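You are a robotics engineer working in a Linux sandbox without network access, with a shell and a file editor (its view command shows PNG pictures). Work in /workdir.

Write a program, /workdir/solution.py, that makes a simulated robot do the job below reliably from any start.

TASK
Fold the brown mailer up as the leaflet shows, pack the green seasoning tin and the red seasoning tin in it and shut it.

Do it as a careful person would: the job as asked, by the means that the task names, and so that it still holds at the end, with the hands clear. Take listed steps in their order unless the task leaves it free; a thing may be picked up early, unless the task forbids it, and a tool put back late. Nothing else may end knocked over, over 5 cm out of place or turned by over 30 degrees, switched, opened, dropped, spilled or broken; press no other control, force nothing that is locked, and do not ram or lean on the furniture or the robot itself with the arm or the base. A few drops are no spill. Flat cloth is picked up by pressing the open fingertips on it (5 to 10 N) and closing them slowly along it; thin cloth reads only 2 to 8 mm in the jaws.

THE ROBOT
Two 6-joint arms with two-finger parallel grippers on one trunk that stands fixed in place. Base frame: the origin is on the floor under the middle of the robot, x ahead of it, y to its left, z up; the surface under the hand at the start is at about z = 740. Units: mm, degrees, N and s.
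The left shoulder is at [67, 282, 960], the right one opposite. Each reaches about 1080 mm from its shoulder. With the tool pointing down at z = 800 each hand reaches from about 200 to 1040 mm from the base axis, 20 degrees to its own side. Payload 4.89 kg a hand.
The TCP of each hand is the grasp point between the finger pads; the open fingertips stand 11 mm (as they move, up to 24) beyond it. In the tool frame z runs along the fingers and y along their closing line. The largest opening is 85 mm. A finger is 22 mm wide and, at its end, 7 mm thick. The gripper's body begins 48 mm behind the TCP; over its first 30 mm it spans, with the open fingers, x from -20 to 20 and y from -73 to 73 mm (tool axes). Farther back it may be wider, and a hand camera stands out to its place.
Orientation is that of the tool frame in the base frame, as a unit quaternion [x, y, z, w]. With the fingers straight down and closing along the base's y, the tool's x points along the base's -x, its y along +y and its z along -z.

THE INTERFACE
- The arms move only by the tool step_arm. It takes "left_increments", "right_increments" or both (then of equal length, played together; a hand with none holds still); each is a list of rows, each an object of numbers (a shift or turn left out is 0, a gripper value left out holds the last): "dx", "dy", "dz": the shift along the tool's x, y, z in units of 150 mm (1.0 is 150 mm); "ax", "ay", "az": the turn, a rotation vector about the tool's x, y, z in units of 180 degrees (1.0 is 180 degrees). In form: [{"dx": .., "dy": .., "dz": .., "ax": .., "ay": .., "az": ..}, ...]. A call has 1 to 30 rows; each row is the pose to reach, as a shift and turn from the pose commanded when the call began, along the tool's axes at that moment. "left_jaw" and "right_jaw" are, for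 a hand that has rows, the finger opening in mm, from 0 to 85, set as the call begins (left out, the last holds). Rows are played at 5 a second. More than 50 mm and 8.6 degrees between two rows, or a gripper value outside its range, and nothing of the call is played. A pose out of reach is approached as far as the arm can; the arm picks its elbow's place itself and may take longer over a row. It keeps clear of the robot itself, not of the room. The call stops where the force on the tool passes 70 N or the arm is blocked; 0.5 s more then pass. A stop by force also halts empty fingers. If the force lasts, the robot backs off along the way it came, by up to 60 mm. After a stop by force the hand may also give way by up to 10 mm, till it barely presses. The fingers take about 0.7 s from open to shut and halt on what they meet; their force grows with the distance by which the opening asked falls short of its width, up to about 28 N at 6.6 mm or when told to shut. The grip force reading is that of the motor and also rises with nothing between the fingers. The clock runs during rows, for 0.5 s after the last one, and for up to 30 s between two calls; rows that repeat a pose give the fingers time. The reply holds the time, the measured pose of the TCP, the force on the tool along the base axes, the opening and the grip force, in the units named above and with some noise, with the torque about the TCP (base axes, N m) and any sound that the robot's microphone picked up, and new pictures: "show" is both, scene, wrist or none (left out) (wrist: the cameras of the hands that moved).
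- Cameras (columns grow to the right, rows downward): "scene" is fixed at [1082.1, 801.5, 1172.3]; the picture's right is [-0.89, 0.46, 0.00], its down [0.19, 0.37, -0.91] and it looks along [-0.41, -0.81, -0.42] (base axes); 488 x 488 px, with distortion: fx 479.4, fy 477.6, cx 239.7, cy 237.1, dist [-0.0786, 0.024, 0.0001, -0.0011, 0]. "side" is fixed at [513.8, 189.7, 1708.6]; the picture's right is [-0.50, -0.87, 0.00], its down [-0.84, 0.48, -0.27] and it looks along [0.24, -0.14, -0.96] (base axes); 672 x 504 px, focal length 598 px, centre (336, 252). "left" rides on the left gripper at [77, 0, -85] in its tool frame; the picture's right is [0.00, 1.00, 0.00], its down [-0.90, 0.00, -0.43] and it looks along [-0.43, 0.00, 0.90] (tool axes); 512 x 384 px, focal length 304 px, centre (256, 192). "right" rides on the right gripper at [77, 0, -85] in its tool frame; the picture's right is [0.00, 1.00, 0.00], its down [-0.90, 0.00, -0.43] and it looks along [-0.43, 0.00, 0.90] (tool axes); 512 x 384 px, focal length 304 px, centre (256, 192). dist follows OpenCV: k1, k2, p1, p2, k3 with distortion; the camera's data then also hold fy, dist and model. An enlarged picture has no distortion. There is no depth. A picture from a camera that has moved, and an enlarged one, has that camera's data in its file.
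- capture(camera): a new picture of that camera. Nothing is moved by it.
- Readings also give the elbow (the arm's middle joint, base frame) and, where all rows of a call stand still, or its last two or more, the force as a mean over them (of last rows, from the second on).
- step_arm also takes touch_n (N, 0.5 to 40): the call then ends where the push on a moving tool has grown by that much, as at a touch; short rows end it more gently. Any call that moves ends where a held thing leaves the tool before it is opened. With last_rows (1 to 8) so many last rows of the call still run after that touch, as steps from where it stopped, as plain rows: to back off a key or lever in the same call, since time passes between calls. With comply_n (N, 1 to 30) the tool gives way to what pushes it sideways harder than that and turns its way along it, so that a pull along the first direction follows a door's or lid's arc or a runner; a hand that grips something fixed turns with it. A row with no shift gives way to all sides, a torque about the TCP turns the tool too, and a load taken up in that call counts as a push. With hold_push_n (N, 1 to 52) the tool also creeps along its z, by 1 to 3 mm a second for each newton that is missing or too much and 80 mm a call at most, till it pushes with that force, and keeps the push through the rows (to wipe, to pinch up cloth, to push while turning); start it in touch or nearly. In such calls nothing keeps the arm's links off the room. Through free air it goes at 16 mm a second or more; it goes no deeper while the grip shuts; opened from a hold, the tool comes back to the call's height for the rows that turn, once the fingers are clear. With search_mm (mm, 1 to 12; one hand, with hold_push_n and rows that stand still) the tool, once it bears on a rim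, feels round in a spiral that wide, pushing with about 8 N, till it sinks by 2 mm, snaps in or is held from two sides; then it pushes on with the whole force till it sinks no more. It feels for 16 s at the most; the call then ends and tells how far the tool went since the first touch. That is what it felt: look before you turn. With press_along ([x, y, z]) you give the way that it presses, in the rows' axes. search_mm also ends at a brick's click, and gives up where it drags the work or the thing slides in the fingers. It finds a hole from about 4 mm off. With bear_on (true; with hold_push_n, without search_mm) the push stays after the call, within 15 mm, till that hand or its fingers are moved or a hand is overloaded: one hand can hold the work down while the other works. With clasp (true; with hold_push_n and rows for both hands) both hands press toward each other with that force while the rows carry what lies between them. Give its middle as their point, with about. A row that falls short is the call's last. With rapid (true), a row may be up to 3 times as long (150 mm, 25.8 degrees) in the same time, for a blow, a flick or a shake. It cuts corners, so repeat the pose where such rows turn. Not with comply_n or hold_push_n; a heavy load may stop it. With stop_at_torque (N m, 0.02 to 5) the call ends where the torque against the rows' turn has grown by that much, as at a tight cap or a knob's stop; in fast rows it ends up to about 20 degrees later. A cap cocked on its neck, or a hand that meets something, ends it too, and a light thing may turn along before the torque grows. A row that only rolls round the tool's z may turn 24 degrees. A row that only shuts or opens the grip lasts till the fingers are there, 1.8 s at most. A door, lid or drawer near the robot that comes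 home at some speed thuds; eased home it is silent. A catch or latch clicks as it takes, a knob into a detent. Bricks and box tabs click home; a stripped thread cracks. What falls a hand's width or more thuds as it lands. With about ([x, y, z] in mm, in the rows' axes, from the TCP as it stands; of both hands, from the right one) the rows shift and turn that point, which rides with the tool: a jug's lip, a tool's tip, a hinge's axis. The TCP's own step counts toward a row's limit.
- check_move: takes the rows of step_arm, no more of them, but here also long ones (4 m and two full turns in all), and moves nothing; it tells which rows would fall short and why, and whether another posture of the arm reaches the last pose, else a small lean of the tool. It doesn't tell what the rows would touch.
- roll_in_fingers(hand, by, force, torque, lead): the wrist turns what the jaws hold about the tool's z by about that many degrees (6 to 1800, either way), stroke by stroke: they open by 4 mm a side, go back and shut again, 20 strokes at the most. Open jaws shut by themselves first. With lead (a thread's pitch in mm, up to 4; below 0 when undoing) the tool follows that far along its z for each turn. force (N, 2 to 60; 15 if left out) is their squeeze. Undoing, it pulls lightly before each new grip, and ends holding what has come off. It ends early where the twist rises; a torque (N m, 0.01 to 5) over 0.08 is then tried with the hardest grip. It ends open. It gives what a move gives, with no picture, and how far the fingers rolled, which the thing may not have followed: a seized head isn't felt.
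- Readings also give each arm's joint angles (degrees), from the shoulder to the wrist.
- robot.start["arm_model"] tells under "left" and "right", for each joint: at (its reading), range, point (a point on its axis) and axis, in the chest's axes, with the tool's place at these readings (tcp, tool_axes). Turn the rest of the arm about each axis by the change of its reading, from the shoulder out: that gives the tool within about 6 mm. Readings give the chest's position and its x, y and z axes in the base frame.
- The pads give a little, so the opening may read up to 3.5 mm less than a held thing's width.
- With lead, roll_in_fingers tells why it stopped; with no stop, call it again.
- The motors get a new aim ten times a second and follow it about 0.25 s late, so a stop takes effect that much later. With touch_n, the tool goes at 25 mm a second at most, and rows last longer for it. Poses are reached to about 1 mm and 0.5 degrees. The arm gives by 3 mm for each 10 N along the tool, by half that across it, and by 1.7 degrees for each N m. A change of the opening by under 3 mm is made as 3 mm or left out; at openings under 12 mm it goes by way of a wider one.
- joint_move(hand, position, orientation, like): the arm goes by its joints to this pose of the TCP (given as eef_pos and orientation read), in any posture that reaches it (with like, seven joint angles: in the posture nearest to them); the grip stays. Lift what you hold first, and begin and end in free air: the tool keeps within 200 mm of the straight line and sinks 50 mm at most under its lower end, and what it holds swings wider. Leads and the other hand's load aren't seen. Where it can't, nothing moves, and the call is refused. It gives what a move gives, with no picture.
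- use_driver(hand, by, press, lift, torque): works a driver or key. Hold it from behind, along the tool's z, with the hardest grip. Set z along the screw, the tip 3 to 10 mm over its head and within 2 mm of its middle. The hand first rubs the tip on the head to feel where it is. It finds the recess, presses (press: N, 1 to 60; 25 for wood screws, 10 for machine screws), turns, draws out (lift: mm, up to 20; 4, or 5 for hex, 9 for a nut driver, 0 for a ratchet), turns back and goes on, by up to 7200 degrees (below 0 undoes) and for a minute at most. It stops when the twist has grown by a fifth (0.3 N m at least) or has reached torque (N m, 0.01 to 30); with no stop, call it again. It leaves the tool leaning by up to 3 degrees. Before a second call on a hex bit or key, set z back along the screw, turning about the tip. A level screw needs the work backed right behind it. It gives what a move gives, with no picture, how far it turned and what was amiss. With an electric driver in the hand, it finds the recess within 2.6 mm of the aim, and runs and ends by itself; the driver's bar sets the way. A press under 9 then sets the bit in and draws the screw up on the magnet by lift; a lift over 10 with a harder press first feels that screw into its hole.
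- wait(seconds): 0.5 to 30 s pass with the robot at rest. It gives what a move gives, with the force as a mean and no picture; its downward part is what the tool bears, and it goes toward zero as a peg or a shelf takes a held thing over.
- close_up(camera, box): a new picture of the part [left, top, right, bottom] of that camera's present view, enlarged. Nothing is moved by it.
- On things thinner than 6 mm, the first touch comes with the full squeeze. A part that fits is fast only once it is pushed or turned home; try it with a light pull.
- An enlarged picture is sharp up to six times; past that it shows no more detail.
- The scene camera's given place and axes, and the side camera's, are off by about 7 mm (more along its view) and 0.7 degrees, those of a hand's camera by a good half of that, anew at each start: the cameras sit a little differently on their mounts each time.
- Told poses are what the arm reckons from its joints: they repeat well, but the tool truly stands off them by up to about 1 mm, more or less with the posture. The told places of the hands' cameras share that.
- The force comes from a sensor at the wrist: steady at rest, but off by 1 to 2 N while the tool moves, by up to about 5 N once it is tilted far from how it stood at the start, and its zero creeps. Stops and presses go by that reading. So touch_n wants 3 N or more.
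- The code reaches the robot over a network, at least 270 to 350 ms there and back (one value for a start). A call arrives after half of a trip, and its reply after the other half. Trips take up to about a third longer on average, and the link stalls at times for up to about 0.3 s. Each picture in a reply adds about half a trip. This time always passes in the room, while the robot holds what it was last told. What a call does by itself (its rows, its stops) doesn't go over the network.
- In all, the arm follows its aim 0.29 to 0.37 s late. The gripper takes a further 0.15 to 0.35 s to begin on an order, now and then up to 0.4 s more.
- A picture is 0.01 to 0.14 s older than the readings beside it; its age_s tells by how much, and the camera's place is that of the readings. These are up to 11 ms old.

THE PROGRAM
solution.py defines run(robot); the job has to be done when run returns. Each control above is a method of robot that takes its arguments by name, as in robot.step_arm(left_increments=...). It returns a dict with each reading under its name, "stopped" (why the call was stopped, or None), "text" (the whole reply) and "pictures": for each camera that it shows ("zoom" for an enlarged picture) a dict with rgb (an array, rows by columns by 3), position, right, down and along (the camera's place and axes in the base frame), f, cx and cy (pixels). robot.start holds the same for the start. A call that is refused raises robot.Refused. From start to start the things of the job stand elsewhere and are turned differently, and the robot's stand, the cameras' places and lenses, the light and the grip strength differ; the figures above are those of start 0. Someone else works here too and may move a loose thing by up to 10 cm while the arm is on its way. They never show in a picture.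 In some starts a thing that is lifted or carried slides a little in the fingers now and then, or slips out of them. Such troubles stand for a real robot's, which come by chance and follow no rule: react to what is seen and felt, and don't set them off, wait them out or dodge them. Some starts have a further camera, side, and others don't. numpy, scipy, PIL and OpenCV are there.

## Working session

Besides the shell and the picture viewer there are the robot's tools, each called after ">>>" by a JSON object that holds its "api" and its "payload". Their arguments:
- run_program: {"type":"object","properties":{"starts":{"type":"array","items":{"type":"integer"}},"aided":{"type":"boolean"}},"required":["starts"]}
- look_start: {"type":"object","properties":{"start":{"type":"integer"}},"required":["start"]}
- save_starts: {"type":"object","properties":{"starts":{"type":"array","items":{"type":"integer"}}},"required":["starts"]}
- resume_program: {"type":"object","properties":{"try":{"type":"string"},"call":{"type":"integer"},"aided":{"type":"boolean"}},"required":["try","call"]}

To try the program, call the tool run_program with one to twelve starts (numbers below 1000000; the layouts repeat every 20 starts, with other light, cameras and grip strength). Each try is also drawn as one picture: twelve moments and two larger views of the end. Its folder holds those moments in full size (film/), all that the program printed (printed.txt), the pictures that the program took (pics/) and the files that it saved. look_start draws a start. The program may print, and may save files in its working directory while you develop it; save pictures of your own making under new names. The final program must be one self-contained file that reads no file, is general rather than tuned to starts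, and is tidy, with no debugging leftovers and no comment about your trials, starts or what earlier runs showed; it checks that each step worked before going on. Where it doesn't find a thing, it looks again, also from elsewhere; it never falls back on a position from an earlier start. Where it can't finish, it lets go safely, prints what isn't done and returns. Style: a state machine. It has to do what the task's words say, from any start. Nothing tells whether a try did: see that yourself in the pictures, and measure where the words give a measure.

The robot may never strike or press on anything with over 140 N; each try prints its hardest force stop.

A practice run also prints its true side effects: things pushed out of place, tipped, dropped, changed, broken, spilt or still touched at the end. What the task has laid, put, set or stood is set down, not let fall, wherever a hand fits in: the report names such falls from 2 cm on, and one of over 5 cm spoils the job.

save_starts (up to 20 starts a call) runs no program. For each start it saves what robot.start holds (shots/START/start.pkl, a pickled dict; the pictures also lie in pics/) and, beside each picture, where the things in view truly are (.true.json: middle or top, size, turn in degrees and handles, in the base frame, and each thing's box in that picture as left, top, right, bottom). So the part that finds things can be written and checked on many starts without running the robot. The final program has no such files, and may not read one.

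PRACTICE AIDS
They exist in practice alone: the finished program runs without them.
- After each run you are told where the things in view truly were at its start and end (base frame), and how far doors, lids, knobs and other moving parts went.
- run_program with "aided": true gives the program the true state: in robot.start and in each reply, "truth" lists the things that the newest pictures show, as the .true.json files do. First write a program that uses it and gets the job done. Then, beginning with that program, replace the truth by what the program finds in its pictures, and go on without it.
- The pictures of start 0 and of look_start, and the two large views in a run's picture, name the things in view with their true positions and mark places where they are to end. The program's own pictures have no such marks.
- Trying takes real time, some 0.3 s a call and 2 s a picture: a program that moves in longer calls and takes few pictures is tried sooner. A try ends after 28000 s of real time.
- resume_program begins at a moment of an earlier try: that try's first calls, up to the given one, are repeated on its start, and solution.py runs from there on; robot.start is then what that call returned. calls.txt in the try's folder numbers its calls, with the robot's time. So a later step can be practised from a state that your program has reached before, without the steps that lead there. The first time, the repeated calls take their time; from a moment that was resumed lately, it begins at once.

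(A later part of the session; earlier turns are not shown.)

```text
truly, at the start (base frame, mm): brown mailer middle [793.0, 154.0, 741.0], turned -136.0 degrees; seasoning tin middle [683.0, -209.0, 756.0], turned 17.0 degrees; brown mailer inside top [796.0, 151.0, 743.0], turned -136.0 degrees; seasoning tin middle [654.0, -113.0, 756.0], turned 17.0 degrees; brown mailer right front ear middle [653.0, 136.0, 741.0], turned to -0.0 degrees (shut 90.0, open 0.0); prep board middle [669.0, -161.0, 743.0], turned 17.0 degrees; brown mailer front wall middle [734.0, 215.0, 741.0], turned to 0.0 degrees (shut 90.0, open 0.0); brown mailer right wall top middle [678.0, 43.0, 741.0], turned to 0.0 degrees (shut 90.0, open 0.0); brown mailer right outer wall middle [703.0, 67.0, 741.0], turned to -0.0 degrees (shut 90.0, open 0.0); brown mailer right inner wall middle [653.0, 19.0, 741.0], turned to 0.0 degrees (shut 90.0, open 0.0)
truly, at the end (base frame, mm): brown mailer middle [749.0, 100.0, 741.0], turned -60.0 degrees; seasoning tin middle [772.0, 68.0, 752.0], turned 29.0 degrees; brown mailer inside top [752.0, 102.0, 743.0], turned -60.0 degrees; seasoning tin middle [735.0, 134.0, 752.0], turned 30.0 degrees
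truly, parts that move: brown mailer right front ear turns from 90 (shut) to 0 (open) degrees: -0 at the start, -27.8 to 161.4 on the way, 89.7 at the end; brown mailer front wall turns from 90 (shut) to 0 (open) degrees: 0 at the start, 0 to 148.4 on the way, 89.3 at the end; brown mailer right wall top turns from 90 (shut) to 0 (open) degrees: 0 at the start, 0 to 98.8 on the way, 93.3 at the end; brown mailer right outer wall turns from 90 (shut) to 0 (open) degrees: -0 at the start, -0 to 90.5 on the way, 89.6 at the end; brown mailer right inner wall turns from 90 (shut) to 0 (open) degrees: 0 at the start, 0 to 109.7 on the way, 86 at the end; brown mailer back wall turns from 90 (shut) to 0 (open) degrees: -0 at the start, -0 to 151.2 on the way, 91 at the end; brown mailer left front ear turns from 90 (shut) to 0 (open) degrees: -0 at the start, -27.8 to 151 on the way, 89.5 at the end; brown mailer left outer wall turns from 90 (shut) to 0 (open) degrees: -0 at the start, -2 to 90.4 on the way, 89.6 at the end

start 129: the program ran to its end; ended at 235 s after 72 calls; force stops 0; side effects: none; picture: runs/093_start129/film.png
truly, at the start (base frame, mm): brown mailer middle [380.0, 720.0, 741.0], turned -81.0 degrees; seasoning tin middle [390.0, 391.0, 756.0], turned 178.0 degrees; brown mailer inside top [384.0, 721.0, 743.0], turned -81.0 degrees; seasoning tin middle [387.0, 291.0, 756.0], turned 178.0 degrees; brown mailer left front ear middle [279.0, 819.0, 741.0], turned to -0.0 degrees (shut 90.0, open 0.0); brown mailer left inner wall middle [349.0, 912.0, 741.0], turned to 0.0 degrees (shut 90.0, open 0.0); brown mailer left wall top middle [354.0, 878.0, 741.0], turned to 0.0 degrees (shut 90.0, open 0.0); brown mailer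 left outer wall middle [360.0, 843.0, 741.0], turned to -0.0 degrees (shut 90.0, open 0.0); brown mailer front wall middle [296.0, 706.0, 741.0], turned to 0.0 degrees (shut 90.0, open 0.0); brown mailer left back ear middle [445.0, 846.0, 741.0], turned to 0.0 degrees (shut 90.0, open 0.0); prep board middle [388.0, 341.0, 743.0], turned 178.0 degrees; brown mailer back wall middle [465.0, 734.0, 741.0], turned to -0.0 degrees (shut 90.0, open 0.0); brown mailer left lid wing middle [531.0, 851.0, 741.0], turned to 0.0 degrees (shut 90.0, open 0.0); brown mailer right front ear middle [316.0, 594.0, 741.0], turned to -0.0 degrees (shut 90.0, open 0.0)
truly, at the end (base frame, mm): brown mailer middle [380.0, 720.0, 741.0], turned -81.0 degrees; seasoning tin middle [390.0, 391.0, 756.0], turned 178.0 degrees; brown mailer inside top [384.0, 721.0, 743.0], turned -81.0 degrees; seasoning tin middle [390.0, 321.0, 756.0], turned 180.0 degrees; brown mailer right front ear middle [316.0, 594.0, 741.0], turned to -0.0 degrees (shut 90.0, open 0.0); brown mailer right wall top middle [406.0, 562.0, 741.0], turned to 0.0 degrees (shut 90.0, open 0.0); brown mailer right inner wall middle [412.0, 528.0, 741.0], turned to 0.0 degrees (shut 90.0, open 0.0); brown mailer right outer wall middle [400.0, 597.0, 741.0], turned to -0.0 degrees (shut 90.0, open 0.0); brown mailer right back ear middle [482.0, 621.0, 741.0], turned to 0.0 degrees (shut 90.0, open 0.0); brown mailer front wall middle [296.0, 706.0, 741.0], turned to 0.0 degrees (shut 90.0, open 0.0); prep board middle [389.0, 341.0, 743.0], turned 178.0 degrees
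truly, parts that move: brown mailer left front ear turns from 90 (shut) to 0 (open) degrees: -0 at the start, -0 to -0 on the way, -0 at the end; brown mailer left inner wall turns from 90 (shut) to 0 (open) degrees: 0 at the start, 0 to 0 on the way, 0 at the end; brown mailer left wall top turns from 90 (shut) to 0 (open) degrees: 0 at the start, 0 to 0 on the way, 0 at the end; brown mailer left outer wall turns from 90 (shut) to 0 (open) degrees: -0 at the start, -0 to -0 on the way, -0 at the end; brown mailer front wall turns from 90 (shut) to 0 (open) degrees: 0 at the start, 0 to 0 on the way, 0 at the end; brown mailer left back ear turns from 90 (shut) to 0 (open) degrees: 0 at the start, 0 to 0 on the way, 0 at the end; brown mailer back wall turns from 90 (shut) to 0 (open) degrees: -0 at the start, -0 to -0 on the way, -0 at the end; brown mailer left lid wing turns from 90 (shut) to 0 (open) degrees: 0 at the start, 0 to 0 on the way, 0 at the end
trouble (move the board aside): the left hand was stopped: stopped in row 9 (left hand): the force on the tool changed by as much as was asked; the commanded pose now lies on the row's line, as far along as the tool got
trouble (move the board aside): the left hand was stopped: stopped in row 9 (left hand): the force on the tool changed by as much as was asked; the commanded pose now lies on the row's line, as far along as the tool got
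trouble (move the board aside): the left hand was stopped: stopped in row 9 (left hand): the force on the tool changed by as much as was asked; the commanded pose now lies on the row's line, as far along as the tool got
trouble (move the board aside): the left hand was stopped: stopped in row 9 (left hand): the force on the tool changed by as much as was asked; the commanded pose now lies on the row's line, as far along as the tool got
trouble (move the board aside): the left hand was stopped: stopped in row 9 (left hand): the force on the tool changed by as much as was asked; the commanded pose now lies on the row's line, as far along as the tool got
trouble (move the board aside): the left hand was stopped: stopped in row 9 (left hand): the force on the tool changed by as much as was asked; the commanded pose now lies on the row's line, as far along as the tool got
NOT DONE: move the board aside; calibrate the cameras on the blank; crease the front wall; crease the tuck flap; fold the back wall up; fold the front wall up; fold the first back ear in; fold the first front ear in; stand the walls upright; lean the lid clear of the first side; crease the first side; roll the first side over; fold the second back ear in; fold the second front ear in; lean the lid clear of the second side; crease the second side; roll the second side over; fold one wing in; fold the other wing in; fold the tuck flap; pack the green tin; pack the red tin; shut the lid; put the board back

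start 130: the program ran to its end; ended at 2256 s after 669 calls; force stops 0; side effects: none; picture: runs/093_start130/film.png
truly, at the start (base frame, mm): brown mailer middle [775.0, 242.0, 741.0], turned -56.0 degrees; seasoning tin middle [594.0, -17.0, 756.0], turned -24.0 degrees; brown mailer inside top [779.0, 245.0, 743.0], turned -56.0 degrees; seasoning tin middle [634.0, 74.0, 756.0], turned -24.0 degrees; brown mailer left front ear middle [642.0, 289.0, 741.0], turned to -0.0 degrees (shut 90.0, open 0.0); brown mailer left inner wall middle [666.0, 403.0, 741.0], turned to -0.0 degrees (shut 90.0, open 0.0); brown mailer left wall top middle [685.0, 374.0, 741.0], turned to -0.0 degrees (shut 90.0, open 0.0); brown mailer left outer wall middle [705.0, 346.0, 741.0], turned to -0.0 degrees (shut 90.0, open 0.0); prep board middle [614.0, 28.0, 743.0], turned -24.0 degrees; brown mailer front wall middle [705.0, 194.0, 741.0], turned to 0.0 degrees (shut 90.0, open 0.0); brown mailer left back ear middle [781.0, 384.0, 741.0], turned to 0.0 degrees (shut 90.0, open 0.0); brown mailer back wall middle [846.0, 291.0, 741.0], turned to -0.0 degrees (shut 90.0, open 0.0); brown mailer right front ear middle [770.0, 101.0, 741.0], turned to -0.0 degrees (shut 90.0, open 0.0); brown mailer left lid wing middle [856.0, 425.0, 741.0], turned to 0.0 degrees (shut 90.0, open 0.0); mailer leaflet middle [931.0, -53.0, 873.0], turned -152.0 degrees
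truly, at the end (base frame, mm): brown mailer middle [396.0, -54.0, 741.0], turned 61.0 degrees; seasoning tin middle [410.0, -18.0, 752.0], turned 150.0 degrees; brown mailer inside top [392.0, -52.0, 743.0], turned 61.0 degrees; seasoning tin middle [373.0, -84.0, 752.0], turned 151.0 degrees
truly, parts that move: brown mailer left front ear turns from 90 (shut) to 0 (open) degrees: -0 at the start, -34.2 to 159.7 on the way, 89.5 at the end; brown mailer left inner wall turns from 90 (shut) to 0 (open) degrees: -0 at the start, -0 to 107.5 on the way, 86.1 at the end; brown mailer left wall top turns from 90 (shut) to 0 (open) degrees: -0 at the start, -0 to 98.8 on the way, 93.2 at the end; brown mailer left outer wall turns from 90 (shut) to 0 (open) degrees: -0 at the start, -0 to 90.5 on the way, 89.6 at the end; brown mailer front wall turns from 90 (shut) to 0 (open) degrees: 0 at the start, 0 to 149.9 on the way, 89.3 at the end; brown mailer left back ear turns from 90 (shut) to 0 (open) degrees: 0 at the start, -31 to 163.3 on the way, 89.5 at the end; brown mailer back wall turns from 90 (shut) to 0 (open) degrees: -0 at the start, -0 to 149 on the way, 91 at the end; brown mailer right front ear turns from 90 (shut) to 0 (open) degrees: -0 at the start, -34.2 to 150.7 on the way, 89.5 at the end
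trouble (fold the tuck flap): the tuck flap does not stay folded, with the lid leaning back

start 132: the program ran to its end; ended at 2045 s after 603 calls; force stops 0; side effects: none; picture: runs/093_start132/film.png
truly, at the start (base frame, mm): brown mailer middle [435.0, 636.0, 741.0], turned -81.0 degrees; seasoning tin middle [473.0, 200.0, 756.0], turned -55.0 degrees; brown mailer inside top [439.0, 637.0, 743.0], turned -81.0 degrees; seasoning tin middle [555.0, 256.0, 756.0], turned -55.0 degrees; prep board middle [514.0, 228.0, 743.0], turned -56.0 degrees; brown mailer right back ear middle [536.0, 538.0, 741.0], turned to 0.0 degrees (shut 90.0, open 0.0); brown mailer right lid wing middle [619.0, 560.0, 741.0], turned to 0.0 degrees (shut 90.0, open 0.0); brown mailer back wall middle [519.0, 650.0, 741.0], turned to -0.0 degrees (shut 90.0, open 0.0); brown mailer lid middle [602.0, 664.0, 741.0], turned to -0.0 degrees (shut 90.0, open 0.0); brown mailer right outer wall middle [455.0, 513.0, 741.0], turned to -0.0 degrees (shut 90.0, open 0.0); brown mailer right wall top middle [461.0, 478.0, 741.0], turned to 0.0 degrees (shut 90.0, open 0.0); brown mailer right inner wall middle [467.0, 445.0, 741.0], turned to 0.0 degrees (shut 90.0, open 0.0); brown mailer tuck flap middle [681.0, 677.0, 741.0], turned to -0.0 degrees (shut 90.0, open 0.0); brown mailer left lid wing middle [585.0, 768.0, 741.0], turned to 0.0 degrees (shut 90.0, open 0.0); brown mailer left back ear middle [499.0, 762.0, 741.0], turned to 0.0 degrees (shut 90.0, open 0.0); brown mailer right front ear middle [370.0, 510.0, 741.0], turned to -0.0 degrees (shut 90.0, open 0.0)
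truly, at the end (base frame, mm): brown mailer middle [650.0, 98.0, 741.0], turned -134.0 degrees; seasoning tin middle [623.0, 68.0, 752.0], turned -45.0 degrees; brown mailer inside top [652.0, 95.0, 743.0], turned -134.0 degrees; seasoning tin middle [676.0, 121.0, 752.0], turned -45.0 degrees
truly, parts that move: brown mailer right back ear turns from 90 (shut) to 0 (open) degrees: 0 at the start, -28.5 to 152.6 on the way, 89.5 at the end; brown mailer right lid wing turns from 90 (shut) to 0 (open) degrees: 0 at the start, 0 to 166.8 on the way, 97.6 at the end; brown mailer back wall turns from 90 (shut) to 0 (open) degrees: -0 at the start, -0 to 148.4 on the way, 91 at the end; brown mailer lid turns from 90 (shut) to 0 (open) degrees: -0 at the start, -38 to 90.4 on the way, 90.3 at the end; brown mailer right outer wall turns from 90 (shut) to 0 (open) degrees: -0 at the start, -0.1 to 90.5 on the way, 89.6 at the end; brown mailer right wall top turns from 90 (shut) to 0 (open) degrees: 0 at the start, 0 to 94.8 on the way, 91.4 at the end; brown mailer right inner wall turns from 90 (shut) to 0 (open) degrees: 0 at the start, 0 to 122.9 on the way, 87.9 at the end; brown mailer tuck flap turns from 90 (shut) to 0 (open) degrees: -0 at the start, -0 to 115.3 on the way, 89.3 at the end

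start 133: the program ran to its end; ended at 2149 s after 640 calls; force stops 0; side effects: none; picture: runs/093_start133/film.png
truly, at the start (base frame, mm): brown mailer middle [755.0, 135.0, 741.0], turned -156.0 degrees; seasoning tin middle [576.0, -77.0, 756.0], turned 104.0 degrees; brown mailer inside top [757.0, 132.0, 743.0], turned -156.0 degrees; seasoning tin middle [479.0, -101.0, 756.0], turned 104.0 degrees; prep board middle [527.0, -89.0, 743.0], turned 104.0 degrees; brown mailer front wall middle [720.0, 213.0, 741.0], turned to 0.0 degrees (shut 90.0, open 0.0); brown mailer right front ear middle [617.0, 165.0, 741.0], turned to -0.0 degrees (shut 90.0, open 0.0); brown mailer right lid wing middle [729.0, -63.0, 741.0], turned to 0.0 degrees (shut 90.0, open 0.0); brown mailer left front ear middle [824.0, 259.0, 741.0], turned to -0.0 degrees (shut 90.0, open 0.0); brown mailer right back ear middle [686.0, 12.0, 741.0], turned to 0.0 degrees (shut 90.0, open 0.0); brown mailer right inner wall middle [578.0, 55.0, 741.0], turned to 0.0 degrees (shut 90.0, open 0.0); brown mailer right wall top middle [609.0, 69.0, 741.0], turned to 0.0 degrees (shut 90.0, open 0.0); brown mailer right outer wall middle [641.0, 84.0, 741.0], turned to -0.0 degrees (shut 90.0, open 0.0); brown mailer left outer wall middle [869.0, 187.0, 741.0], turned to -0.0 degrees (shut 90.0, open 0.0); brown mailer tuck flap middle [858.0, -92.0, 741.0], turned to -0.0 degrees (shut 90.0, open 0.0); brown mailer lid middle [825.0, -19.0, 741.0], turned to -0.0 degrees (shut 90.0, open 0.0)
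truly, at the end (base frame, mm): brown mailer middle [701.0, 27.0, 741.0], turned -60.0 degrees; seasoning tin middle [725.0, -5.0, 752.0], turned -150.0 degrees; brown mailer inside top [705.0, 29.0, 743.0], turned -60.0 degrees; seasoning tin middle [688.0, 60.0, 752.0], turned -150.0 degrees
truly, parts that move: brown mailer front wall turns from 90 (shut) to 0 (open) degrees: 0 at the start, 0 to 149.5 on the way, 89.3 at the end; brown mailer right front ear turns from 90 (shut) to 0 (open) degrees: -0 at the start, -32.2 to 150.7 on the way, 89.5 at the end; brown mailer right lid wing turns from 90 (shut) to 0 (open) degrees: 0 at the start, 0 to 164.8 on the way, 97.1 at the end; brown mailer left front ear turns from 90 (shut) to 0 (open) degrees: -0 at the start, -32.2 to 161 on the way, 89.5 at the end; brown mailer right back ear turns from 90 (shut) to 0 (open) degrees: 0 at the start, -27.8 to 151.9 on the way, 89.5 at the end; brown mailer right inner wall turns from 90 (shut) to 0 (open) degrees: 0 at the start, 0 to 109.6 on the way, 87.8 at the end; brown mailer right wall top turns from 90 (shut) to 0 (open) degrees: 0 at the start, 0 to 99 on the way, 91.5 at the end; brown mailer right outer wall turns from 90 (shut) to 0 (open) degrees: -0 at the start, -1 to 90.4 on the way, 89.6 at the end

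start 135: the program ran to its end; ended at 2149 s after 641 calls; force stops 0; side effects: none; picture: runs/093_start135/film.png
truly, at the start (base frame, mm): brown mailer middle [429.0, 623.0, 741.0], turned -99.0 degrees; seasoning tin middle [454.0, 234.0, 756.0], turned -2.0 degrees; brown mailer inside top [433.0, 623.0, 743.0], turned -99.0 degrees; seasoning tin middle [457.0, 334.0, 756.0], turned -2.0 degrees; brown mailer left front ear middle [363.0, 749.0, 741.0], turned to -0.0 degrees (shut 90.0, open 0.0); brown mailer front wall middle [345.0, 636.0, 741.0], turned to 0.0 degrees (shut 90.0, open 0.0); brown mailer left outer wall middle [448.0, 747.0, 741.0], turned to -0.0 degrees (shut 90.0, open 0.0); brown mailer left wall top middle [454.0, 781.0, 741.0], turned to 0.0 degrees (shut 90.0, open 0.0); brown mailer left inner wall middle [459.0, 815.0, 741.0], turned to 0.0 degrees (shut 90.0, open 0.0); brown mailer left back ear middle [530.0, 723.0, 741.0], turned to 0.0 degrees (shut 90.0, open 0.0); brown mailer right front ear middle [328.0, 524.0, 741.0], turned to -0.0 degrees (shut 90.0, open 0.0); brown mailer back wall middle [514.0, 610.0, 741.0], turned to -0.0 degrees (shut 90.0, open 0.0); brown mailer right outer wall middle [410.0, 500.0, 741.0], turned to -0.0 degrees (shut 90.0, open 0.0); brown mailer right wall top middle [404.0, 465.0, 741.0], turned to 0.0 degrees (shut 90.0, open 0.0); brown mailer left lid wing middle [613.0, 701.0, 741.0], turned to 0.0 degrees (shut 90.0, open 0.0); brown mailer right back ear middle [494.0, 498.0, 741.0], turned to 0.0 degrees (shut 90.0, open 0.0)
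truly, at the end (base frame, mm): brown mailer middle [578.0, 102.0, 741.0], turned -118.0 degrees; seasoning tin middle [563.0, 65.0, 752.0], turned -28.0 degrees; brown mailer inside top [581.0, 100.0, 743.0], turned -118.0 degrees; seasoning tin middle [598.0, 130.0, 752.0], turned -28.0 degrees
truly, parts that move: brown mailer left front ear turns from 90 (shut) to 0 (open) degrees: -0 at the start, -33.8 to 150.9 on the way, 89.5 at the end; brown mailer front wall turns from 90 (shut) to 0 (open) degrees: 0 at the start, 0 to 149.8 on the way, 89.3 at the end; brown mailer left outer wall turns from 90 (shut) to 0 (open) degrees: -0 at the start, -0.1 to 90.4 on the way, 89.6 at the end; brown mailer left wall top turns from 90 (shut) to 0 (open) degrees: 0 at the start, 0 to 95 on the way, 91.3 at the end; brown mailer left inner wall turns from 90 (shut) to 0 (open) degrees: 0 at the start, 0 to 109.8 on the way, 88.1 at the end; brown mailer left back ear turns from 90 (shut) to 0 (open) degrees: 0 at the start, -41.7 to 152.2 on the way, 89.5 at the end; brown mailer right front ear turns from 90 (shut) to 0 (open) degrees: -0 at the start, -33.8 to 163.6 on the way, 90 at the end; brown mailer back wall turns from 90 (shut) to 0 (open) degrees: -0 at the start, -0 to 151.5 on the way, 91.1 at the end
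trouble (fold the tuck flap): the tuck flap does not stay folded, with the lid leaning back
  !! 531 stopped in row 8 (left hand): the held thing left the tool; the comman
trouble (pack the green tin): the left hand was stopped: stopped in row 8 (left hand): the held thing left the tool; the commanded pose is now the measured one

start 138: the program ran to its end; ended at 2327 s after 682 calls; force stops 0; side effects: none; picture: runs/093_start138/film.png
truly, at the start (base frame, mm): brown mailer middle [801.0, 184.0, 741.0], turned -161.0 degrees; seasoning tin middle [550.0, -139.0, 756.0], turned -103.0 degrees; brown mailer inside top [802.0, 180.0, 743.0], turned -161.0 degrees; seasoning tin middle [647.0, -161.0, 756.0], turned -103.0 degrees; prep board middle [598.0, -150.0, 743.0], turned -103.0 degrees; brown mailer right front ear middle [666.0, 227.0, 741.0], turned to -0.0 degrees (shut 90.0, open 0.0); brown mailer front wall middle [773.0, 265.0, 741.0], turned to 0.0 degrees (shut 90.0, open 0.0); brown mailer right outer wall middle [682.0, 144.0, 741.0], turned to -0.0 degrees (shut 90.0, open 0.0); brown mailer right wall top middle [649.0, 133.0, 741.0], turned to 0.0 degrees (shut 90.0, open 0.0); brown mailer right inner wall middle [617.0, 122.0, 741.0], turned to 0.0 degrees (shut 90.0, open 0.0); brown mailer left front ear middle [881.0, 301.0, 741.0], turned to -0.0 degrees (shut 90.0, open 0.0); brown mailer right back ear middle [720.0, 68.0, 741.0], turned to 0.0 degrees (shut 90.0, open 0.0); brown mailer back wall middle [828.0, 103.0, 741.0], turned to -0.0 degrees (shut 90.0, open 0.0); brown mailer left outer wall middle [919.0, 225.0, 741.0], turned to -0.0 degrees (shut 90.0, open 0.0); brown mailer left wall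 top middle [952.0, 236.0, 741.0], turned to 0.0 degrees (shut 90.0, open 0.0); brown mailer right lid wing middle [756.0, -10.0, 741.0], turned to 0.0 degrees (shut 90.0, open 0.0)
truly, at the end (base frame, mm): brown mailer middle [698.0, 46.0, 741.0], turned -59.0 degrees; seasoning tin middle [722.0, 14.0, 752.0], turned 31.0 degrees; brown mailer inside top [701.0, 48.0, 743.0], turned -59.0 degrees; seasoning tin middle [683.0, 78.0, 752.0], turned -149.0 degrees
truly, parts that move: brown mailer right front ear turns from 90 (shut) to 0 (open) degrees: -0 at the start, -27.8 to 161.9 on the way, 90 at the end; brown mailer front wall turns from 90 (shut) to 0 (open) degrees: 0 at the start, 0 to 148.2 on the way, 89.3 at the end; brown mailer right outer wall turns from 90 (shut) to 0 (open) degrees: -0 at the start, -0.1 to 90.6 on the way, 89.6 at the end; brown mailer right wall top turns from 90 (shut) to 0 (open) degrees: 0 at the start, 0 to 98.9 on the way, 93.2 at the end; brown mailer right inner wall turns from 90 (shut) to 0 (open) degrees: 0 at the start, 0 to 109.2 on the way, 86.1 at the end; brown mailer left front ear turns from 90 (shut) to 0 (open) degrees: -0 at the start, -27.8 to 151.2 on the way, 89.5 at the end; brown mailer right back ear turns from 90 (shut) to 0 (open) degrees: 0 at the start, -30.2 to 162.8 on the way, 90 at the end; brown mailer back wall turns from 90 (shut) to 0 (open) degrees: -0 at the start, -0 to 148.8 on the way, 91 at the end
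trouble (crease the first side): the edge still lies on the table

start 136: the program ran to its end; ended at 2042 s after 608 calls; force stops 0; side effects: none; picture: runs/093_start136/film.png
truly, at the start (base frame, mm): brown mailer middle [420.0, 658.0, 741.0], turned -84.0 degrees; seasoning tin middle [465.0, 324.0, 756.0], turned -136.0 degrees; brown mailer inside top [424.0, 658.0, 743.0], turned -84.0 degrees; seasoning tin middle [534.0, 252.0, 756.0], turned -136.0 degrees; brown mailer left inner wall middle [401.0, 851.0, 741.0], turned to 0.0 degrees (shut 90.0, open 0.0); brown mailer left wall top middle [404.0, 817.0, 741.0], turned to 0.0 degrees (shut 90.0, open 0.0); brown mailer left outer wall middle [408.0, 782.0, 741.0], turned to -0.0 degrees (shut 90.0, open 0.0); brown mailer left front ear middle [325.0, 763.0, 741.0], turned to -0.0 degrees (shut 90.0, open 0.0); brown mailer left back ear middle [493.0, 779.0, 741.0], turned to 0.0 degrees (shut 90.0, open 0.0); brown mailer front wall middle [335.0, 650.0, 741.0], turned to 0.0 degrees (shut 90.0, open 0.0); brown mailer left lid wing middle [578.0, 779.0, 741.0], turned to 0.0 degrees (shut 90.0, open 0.0); brown mailer back wall middle [505.0, 666.0, 741.0], turned to -0.0 degrees (shut 90.0, open 0.0); prep board middle [499.0, 288.0, 743.0], turned -136.0 degrees; brown mailer lid middle [589.0, 675.0, 741.0], turned to -0.0 degrees (shut 90.0, open 0.0)
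truly, at the end (base frame, mm): brown mailer middle [526.0, 76.0, 741.0], turned -165.0 degrees; seasoning tin middle [490.0, 61.0, 752.0], turned 105.0 degrees; brown mailer inside top [527.0, 72.0, 743.0], turned -165.0 degrees; seasoning tin middle [561.0, 81.0, 752.0], turned 105.0 degrees
truly, parts that move: brown mailer left inner wall turns from 90 (shut) to 0 (open) degrees: 0 at the start, 0 to 108.1 on the way, 85.8 at the end; brown mailer left wall top turns from 90 (shut) to 0 (open) degrees: 0 at the start, 0 to 98.7 on the way, 93.6 at the end; brown mailer left outer wall turns from 90 (shut) to 0 (open) degrees: -0 at the start, -0 to 90.5 on the way, 89.6 at the end; brown mailer left front ear turns from 90 (shut) to 0 (open) degrees: -0 at the start, -40.2 to 160.9 on the way, 89.5 at the end; brown mailer left back ear turns from 90 (shut) to 0 (open) degrees: 0 at the start, -28.1 to 161.5 on the way, 89.5 at the end; brown mailer front wall turns from 90 (shut) to 0 (open) degrees: 0 at the start, 0 to 151.4 on the way, 89.4 at the end; brown mailer left lid wing turns from 90 (shut) to 0 (open) degrees: 0 at the start, 0 to 172 on the way, 102.7 at the end; brown mailer back wall turns from 90 (shut) to 0 (open) degrees: -0 at the start, -0 to 148.3 on the way, 90.9 at the end

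start 140: the program ran to its end; ended at 2414 s after 729 calls; force stops 0; side effects: none; picture: runs/093_start140/film.png
truly, at the start (base frame, mm): brown mailer middle [785.0, 201.0, 741.0], turned -154.0 degrees; seasoning tin middle [675.0, -125.0, 756.0], turned 93.0 degrees; brown mailer inside top [786.0, 197.0, 743.0], turned -154.0 degrees; seasoning tin middle [576.0, -129.0, 756.0], turned 93.0 degrees; brown mailer right front ear middle [646.0, 227.0, 741.0], turned to -0.0 degrees (shut 90.0, open 0.0); brown mailer front wall middle [747.0, 277.0, 741.0], turned to 0.0 degrees (shut 90.0, open 0.0); prep board middle [625.0, -127.0, 743.0], turned 93.0 degrees; brown mailer right outer wall middle [672.0, 146.0, 741.0], turned to -0.0 degrees (shut 90.0, open 0.0); brown mailer left front ear middle [850.0, 326.0, 741.0], turned to -0.0 degrees (shut 90.0, open 0.0); brown mailer right wall top middle [641.0, 131.0, 741.0], turned to 0.0 degrees (shut 90.0, open 0.0); brown mailer right inner wall middle [610.0, 116.0, 741.0], turned to 0.0 degrees (shut 90.0, open 0.0); brown mailer left outer wall middle [897.0, 255.0, 741.0], turned to -0.0 degrees (shut 90.0, open 0.0); brown mailer right back ear middle [719.0, 75.0, 741.0], turned to 0.0 degrees (shut 90.0, open 0.0); brown mailer back wall middle [822.0, 124.0, 741.0], turned to -0.0 degrees (shut 90.0, open 0.0); brown mailer left wall top middle [929.0, 270.0, 741.0], turned to 0.0 degrees (shut 90.0, open 0.0); brown mailer right lid wing middle [764.0, 2.0, 741.0], turned to 0.0 degrees (shut 90.0, open 0.0)
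truly, at the end (base frame, mm): brown mailer middle [722.0, 101.0, 741.0], turned -75.0 degrees; seasoning tin middle [736.0, 64.0, 752.0], turned -166.0 degrees; brown mailer inside top [726.0, 102.0, 743.0], turned -75.0 degrees; seasoning tin middle [718.0, 136.0, 752.0], turned -165.0 degrees
truly, parts that move: brown mailer right front ear turns from 90 (shut) to 0 (open) degrees: -0 at the start, -27.8 to 151 on the way, 89.5 at the end; brown mailer front wall turns from 90 (shut) to 0 (open) degrees: 0 at the start, 0 to 148.2 on the way, 89.3 at the end; brown mailer right outer wall turns from 90 (shut) to 0 (open) degrees: -0 at the start, -0.1 to 90.4 on the way, 89.6 at the end; brown mailer left front ear turns from 90 (shut) to 0 (open) degrees: -0 at the start, -27.8 to 161.4 on the way, 89.5 at the end; brown mailer right wall top turns from 90 (shut) to 0 (open) degrees: 0 at the start, 0 to 93.6 on the way, 90.2 at the end; brown mailer right inner wall turns from 90 (shut) to 0 (open) degrees: 0 at the start, 0 to 135.5 on the way, 89.1 at the end; brown mailer left outer wall turns from 90 (shut) to 0 (open) degrees: -0 at the start, -0 to 90.5 on the way, 89.6 at the end; brown mailer right back ear turns from 90 (shut) to 0 (open) degrees: 0 at the start, -28.7 to 152.8 on the way, 89.5 at the end
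  !! 547 stopped in row 7 (right hand): the held thing left the tool; the comma
trouble (pack the green tin): the right hand was stopped: stopped in row 7 (right hand): the held thing left the tool; the commanded pose is now the measured one
trouble (pack the green tin): the tin has slid in the fingers
```

```bash
cd /workdir; ls; wc -l src/*.py; ls runs | tail -30; cat runs/093_start103/notes.txt | tail -80
```

```text
dev
mk.py
mk.sh
pics
runs
shots
solution.py
src
start0
tmp
tools_montage.py
v.py
   139 src/a_geom.py
   325 src/b_arm.py
    85 src/c_mailer.py
   181 src/d_eyes.py
   231 src/d_fit.py
   180 src/e_ways.py
   280 src/f_plan.py
   168 src/g_look.py
   786 src/h_job.py
  2375 total
086_start23
087_start23
088_start23
089_start100
089_start103
089_start104
089_start105
089_start106
089_start107
089_start108
089_start111
089_start114
089_start116
089_start117
089_start119
090_start100
091_start100
092_start100
093_start100
093_start103
093_start121
093_start122
093_start129
093_start130
093_start132
093_start133
093_start135
093_start136
093_start138
093_start140
    45 mailer q1.50  ERR [0.4 6.2 0.4]
    54 mailer q1.55  prior off 8  ERR [5.7 2.8 1. ]
    57 mailer q1.42  ERR [5.5 1.6 0.9]
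    65 mailer q1.53  ERR [4.7 3.6 0.6]
    68 mailer q1.57  prior off 9  ERR [ 3.9 -5.4  0.5]
    70 mailer q1.57  prior off 8  ERR [7.4 1.6 0.6]
    73 mailer q1.51  ERR [5.6 2.2 0.7]
    75 mailer q1.51  prior off 11  ERR [-4.7 -2.   0.5]
    87 mailer q1.52  ERR [-3.5  3.3  0.2]
  #87 658s 415,231,-60 
    111 mailer q1.53 fr=18(17)
    115 mailer2 q1.54 fr=18(17)
  #115 853s 417,232,-60 fr=18
    143 mailer q1.48 tu=16(18)
    145 mailer2 q1.54 tu=18(18)
  #145 1037s 419,229,-60 tu=18
    173 mailer q1.36 ba=94(89) li=-9(1) tu=28(20) be-=-13(-13) be+=-14(-13)
    175 mailer2 q1.42 ba=90(88) li=-2(1) tu=23(20) be-=-13(-13) be+=-14(-13)
  #175 1255s 418,230,-60 tu=23 ba=90 be+=-14 be-=-13
    189 mailer q1.60 fr=90(90) fe-=-18() fe+=-18(-18)
    192 mailer2 q1.53 fr=90(90) fe-=-18() fe+=-18(-18)
  #192 1400s 422,231,-61 fr=90 fe+=-18 fe-=-18
    212 mailer q1.62  prior off 8 
    230 mailer q1.29 ba=76(75) be+=92(92)
    233 mailer2 q1.37 ba=76(75) be+=93(92)
  #233 1668s 451,303,-73 ba=76 be+=93
    242 mailer q1.40 fr=79(79) fe+=93(92)
    244 mailer2 q1.42 fr=80(79) fe+=92(92)
  #244 1801s 452,304,-73 fr=80 fe+=92
    256 mailer q1.46 fr=90(90) ba=90(89)
    258 mailer2 q1.46 fr=91(90) ba=90(89)
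  #258 1930s 452,305,-73 fr=91 ba=90
    265 mailer q1.35 ba=88(87) li=0(1)
    267 mailer2 q1.41 ba=88(87) li=0(1)
  #267 2018s 451,305,-73 
    281 mailer q1.44 t+=2() i+=22()
    284 mailer2 q1.41 t+=3() i+=20()
  #284 2137s 451,304,-73 i+=20 t+=3
    304 ['heard: click, click']
    308 mailer q1.34 ba=89(88) o+=90() t+=93() i+=84(86)
    310 mailer2 q1.40 ba=89(88) o+=90(90) t+=84() i+=71(86)
  #310 2335s 451,305,-73 be+=90 i+=86 t+=94 o+=90
    353 mailer q1.44 be-=98(97)
    355 mailer2 q1.45 be-=99(97)
  #355 2654s 604,199,-44 be-=99
    366 mailer q1.51 fe-=96(96)
    369 mailer2 q1.54 fe-=97()
  #369 2822s 604,199,-44 fe-=97
  #387 2915s 598,202,-45 
trouble (lean the lid clear of the second side): the right hand finds no clear way
  !! 388 out of reach
trouble (lean the lid clear of the second side): the mailer is not found
    411 mailer q1.46 li=-6(-2)
    413 mailer2 q1.43 li=-6(-2)
  #413 3154s 600,201,-45 li=-6
    426 mailer q1.52 t-=0() i-=20()
    428 mailer2 q1.47 t-=2() i-=19()
  #428 3287s 601,201,-44 i-=19
    447 ['heard: click, click']
    451 mailer q1.42 o-=92() t-=95() i-=87()
    453 mailer2 q1.37 o-=91() t-=95() i-=89(86)
  #453 3518s 599,201,-44 be-=90 fe-=90 i-=86 t-=94 o-=90
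    463 mailer q1.37 li=-4(-1) w-=104()
    465 mailer2 q1.40 li=-3(-1) w-=104(102)
  #465 3710s 601,200,-44 li=-3 w-=104
  #483 3814s 598,202,-46 
trouble (fold the other wing in): the right hand finds no clear way
  #485 3834s 598,202,-45 
trouble (fold the other wing in): the right hand finds no clear way
  #486 3848s 598,202,-45 
trouble (fold the other wing in): the right hand finds no clear way
  #487 3862s 598,202,-45 
trouble (fold the other wing in): the right hand finds no clear way
  #488 3875s 598,202,-45 
trouble (fold the other wing in): the right hand finds no clear way
  #489 3887s 598,202,-45 
trouble (fold the other wing in): the right hand finds no clear way
trouble (put the board back): the right hand finds no clear way
NOT DONE: fold the other wing in; fold the tuck flap; pack the green tin; pack the red tin; shut the lid; put the board back
NOT DONE: take the hands away: the right hand finds no clear way
```

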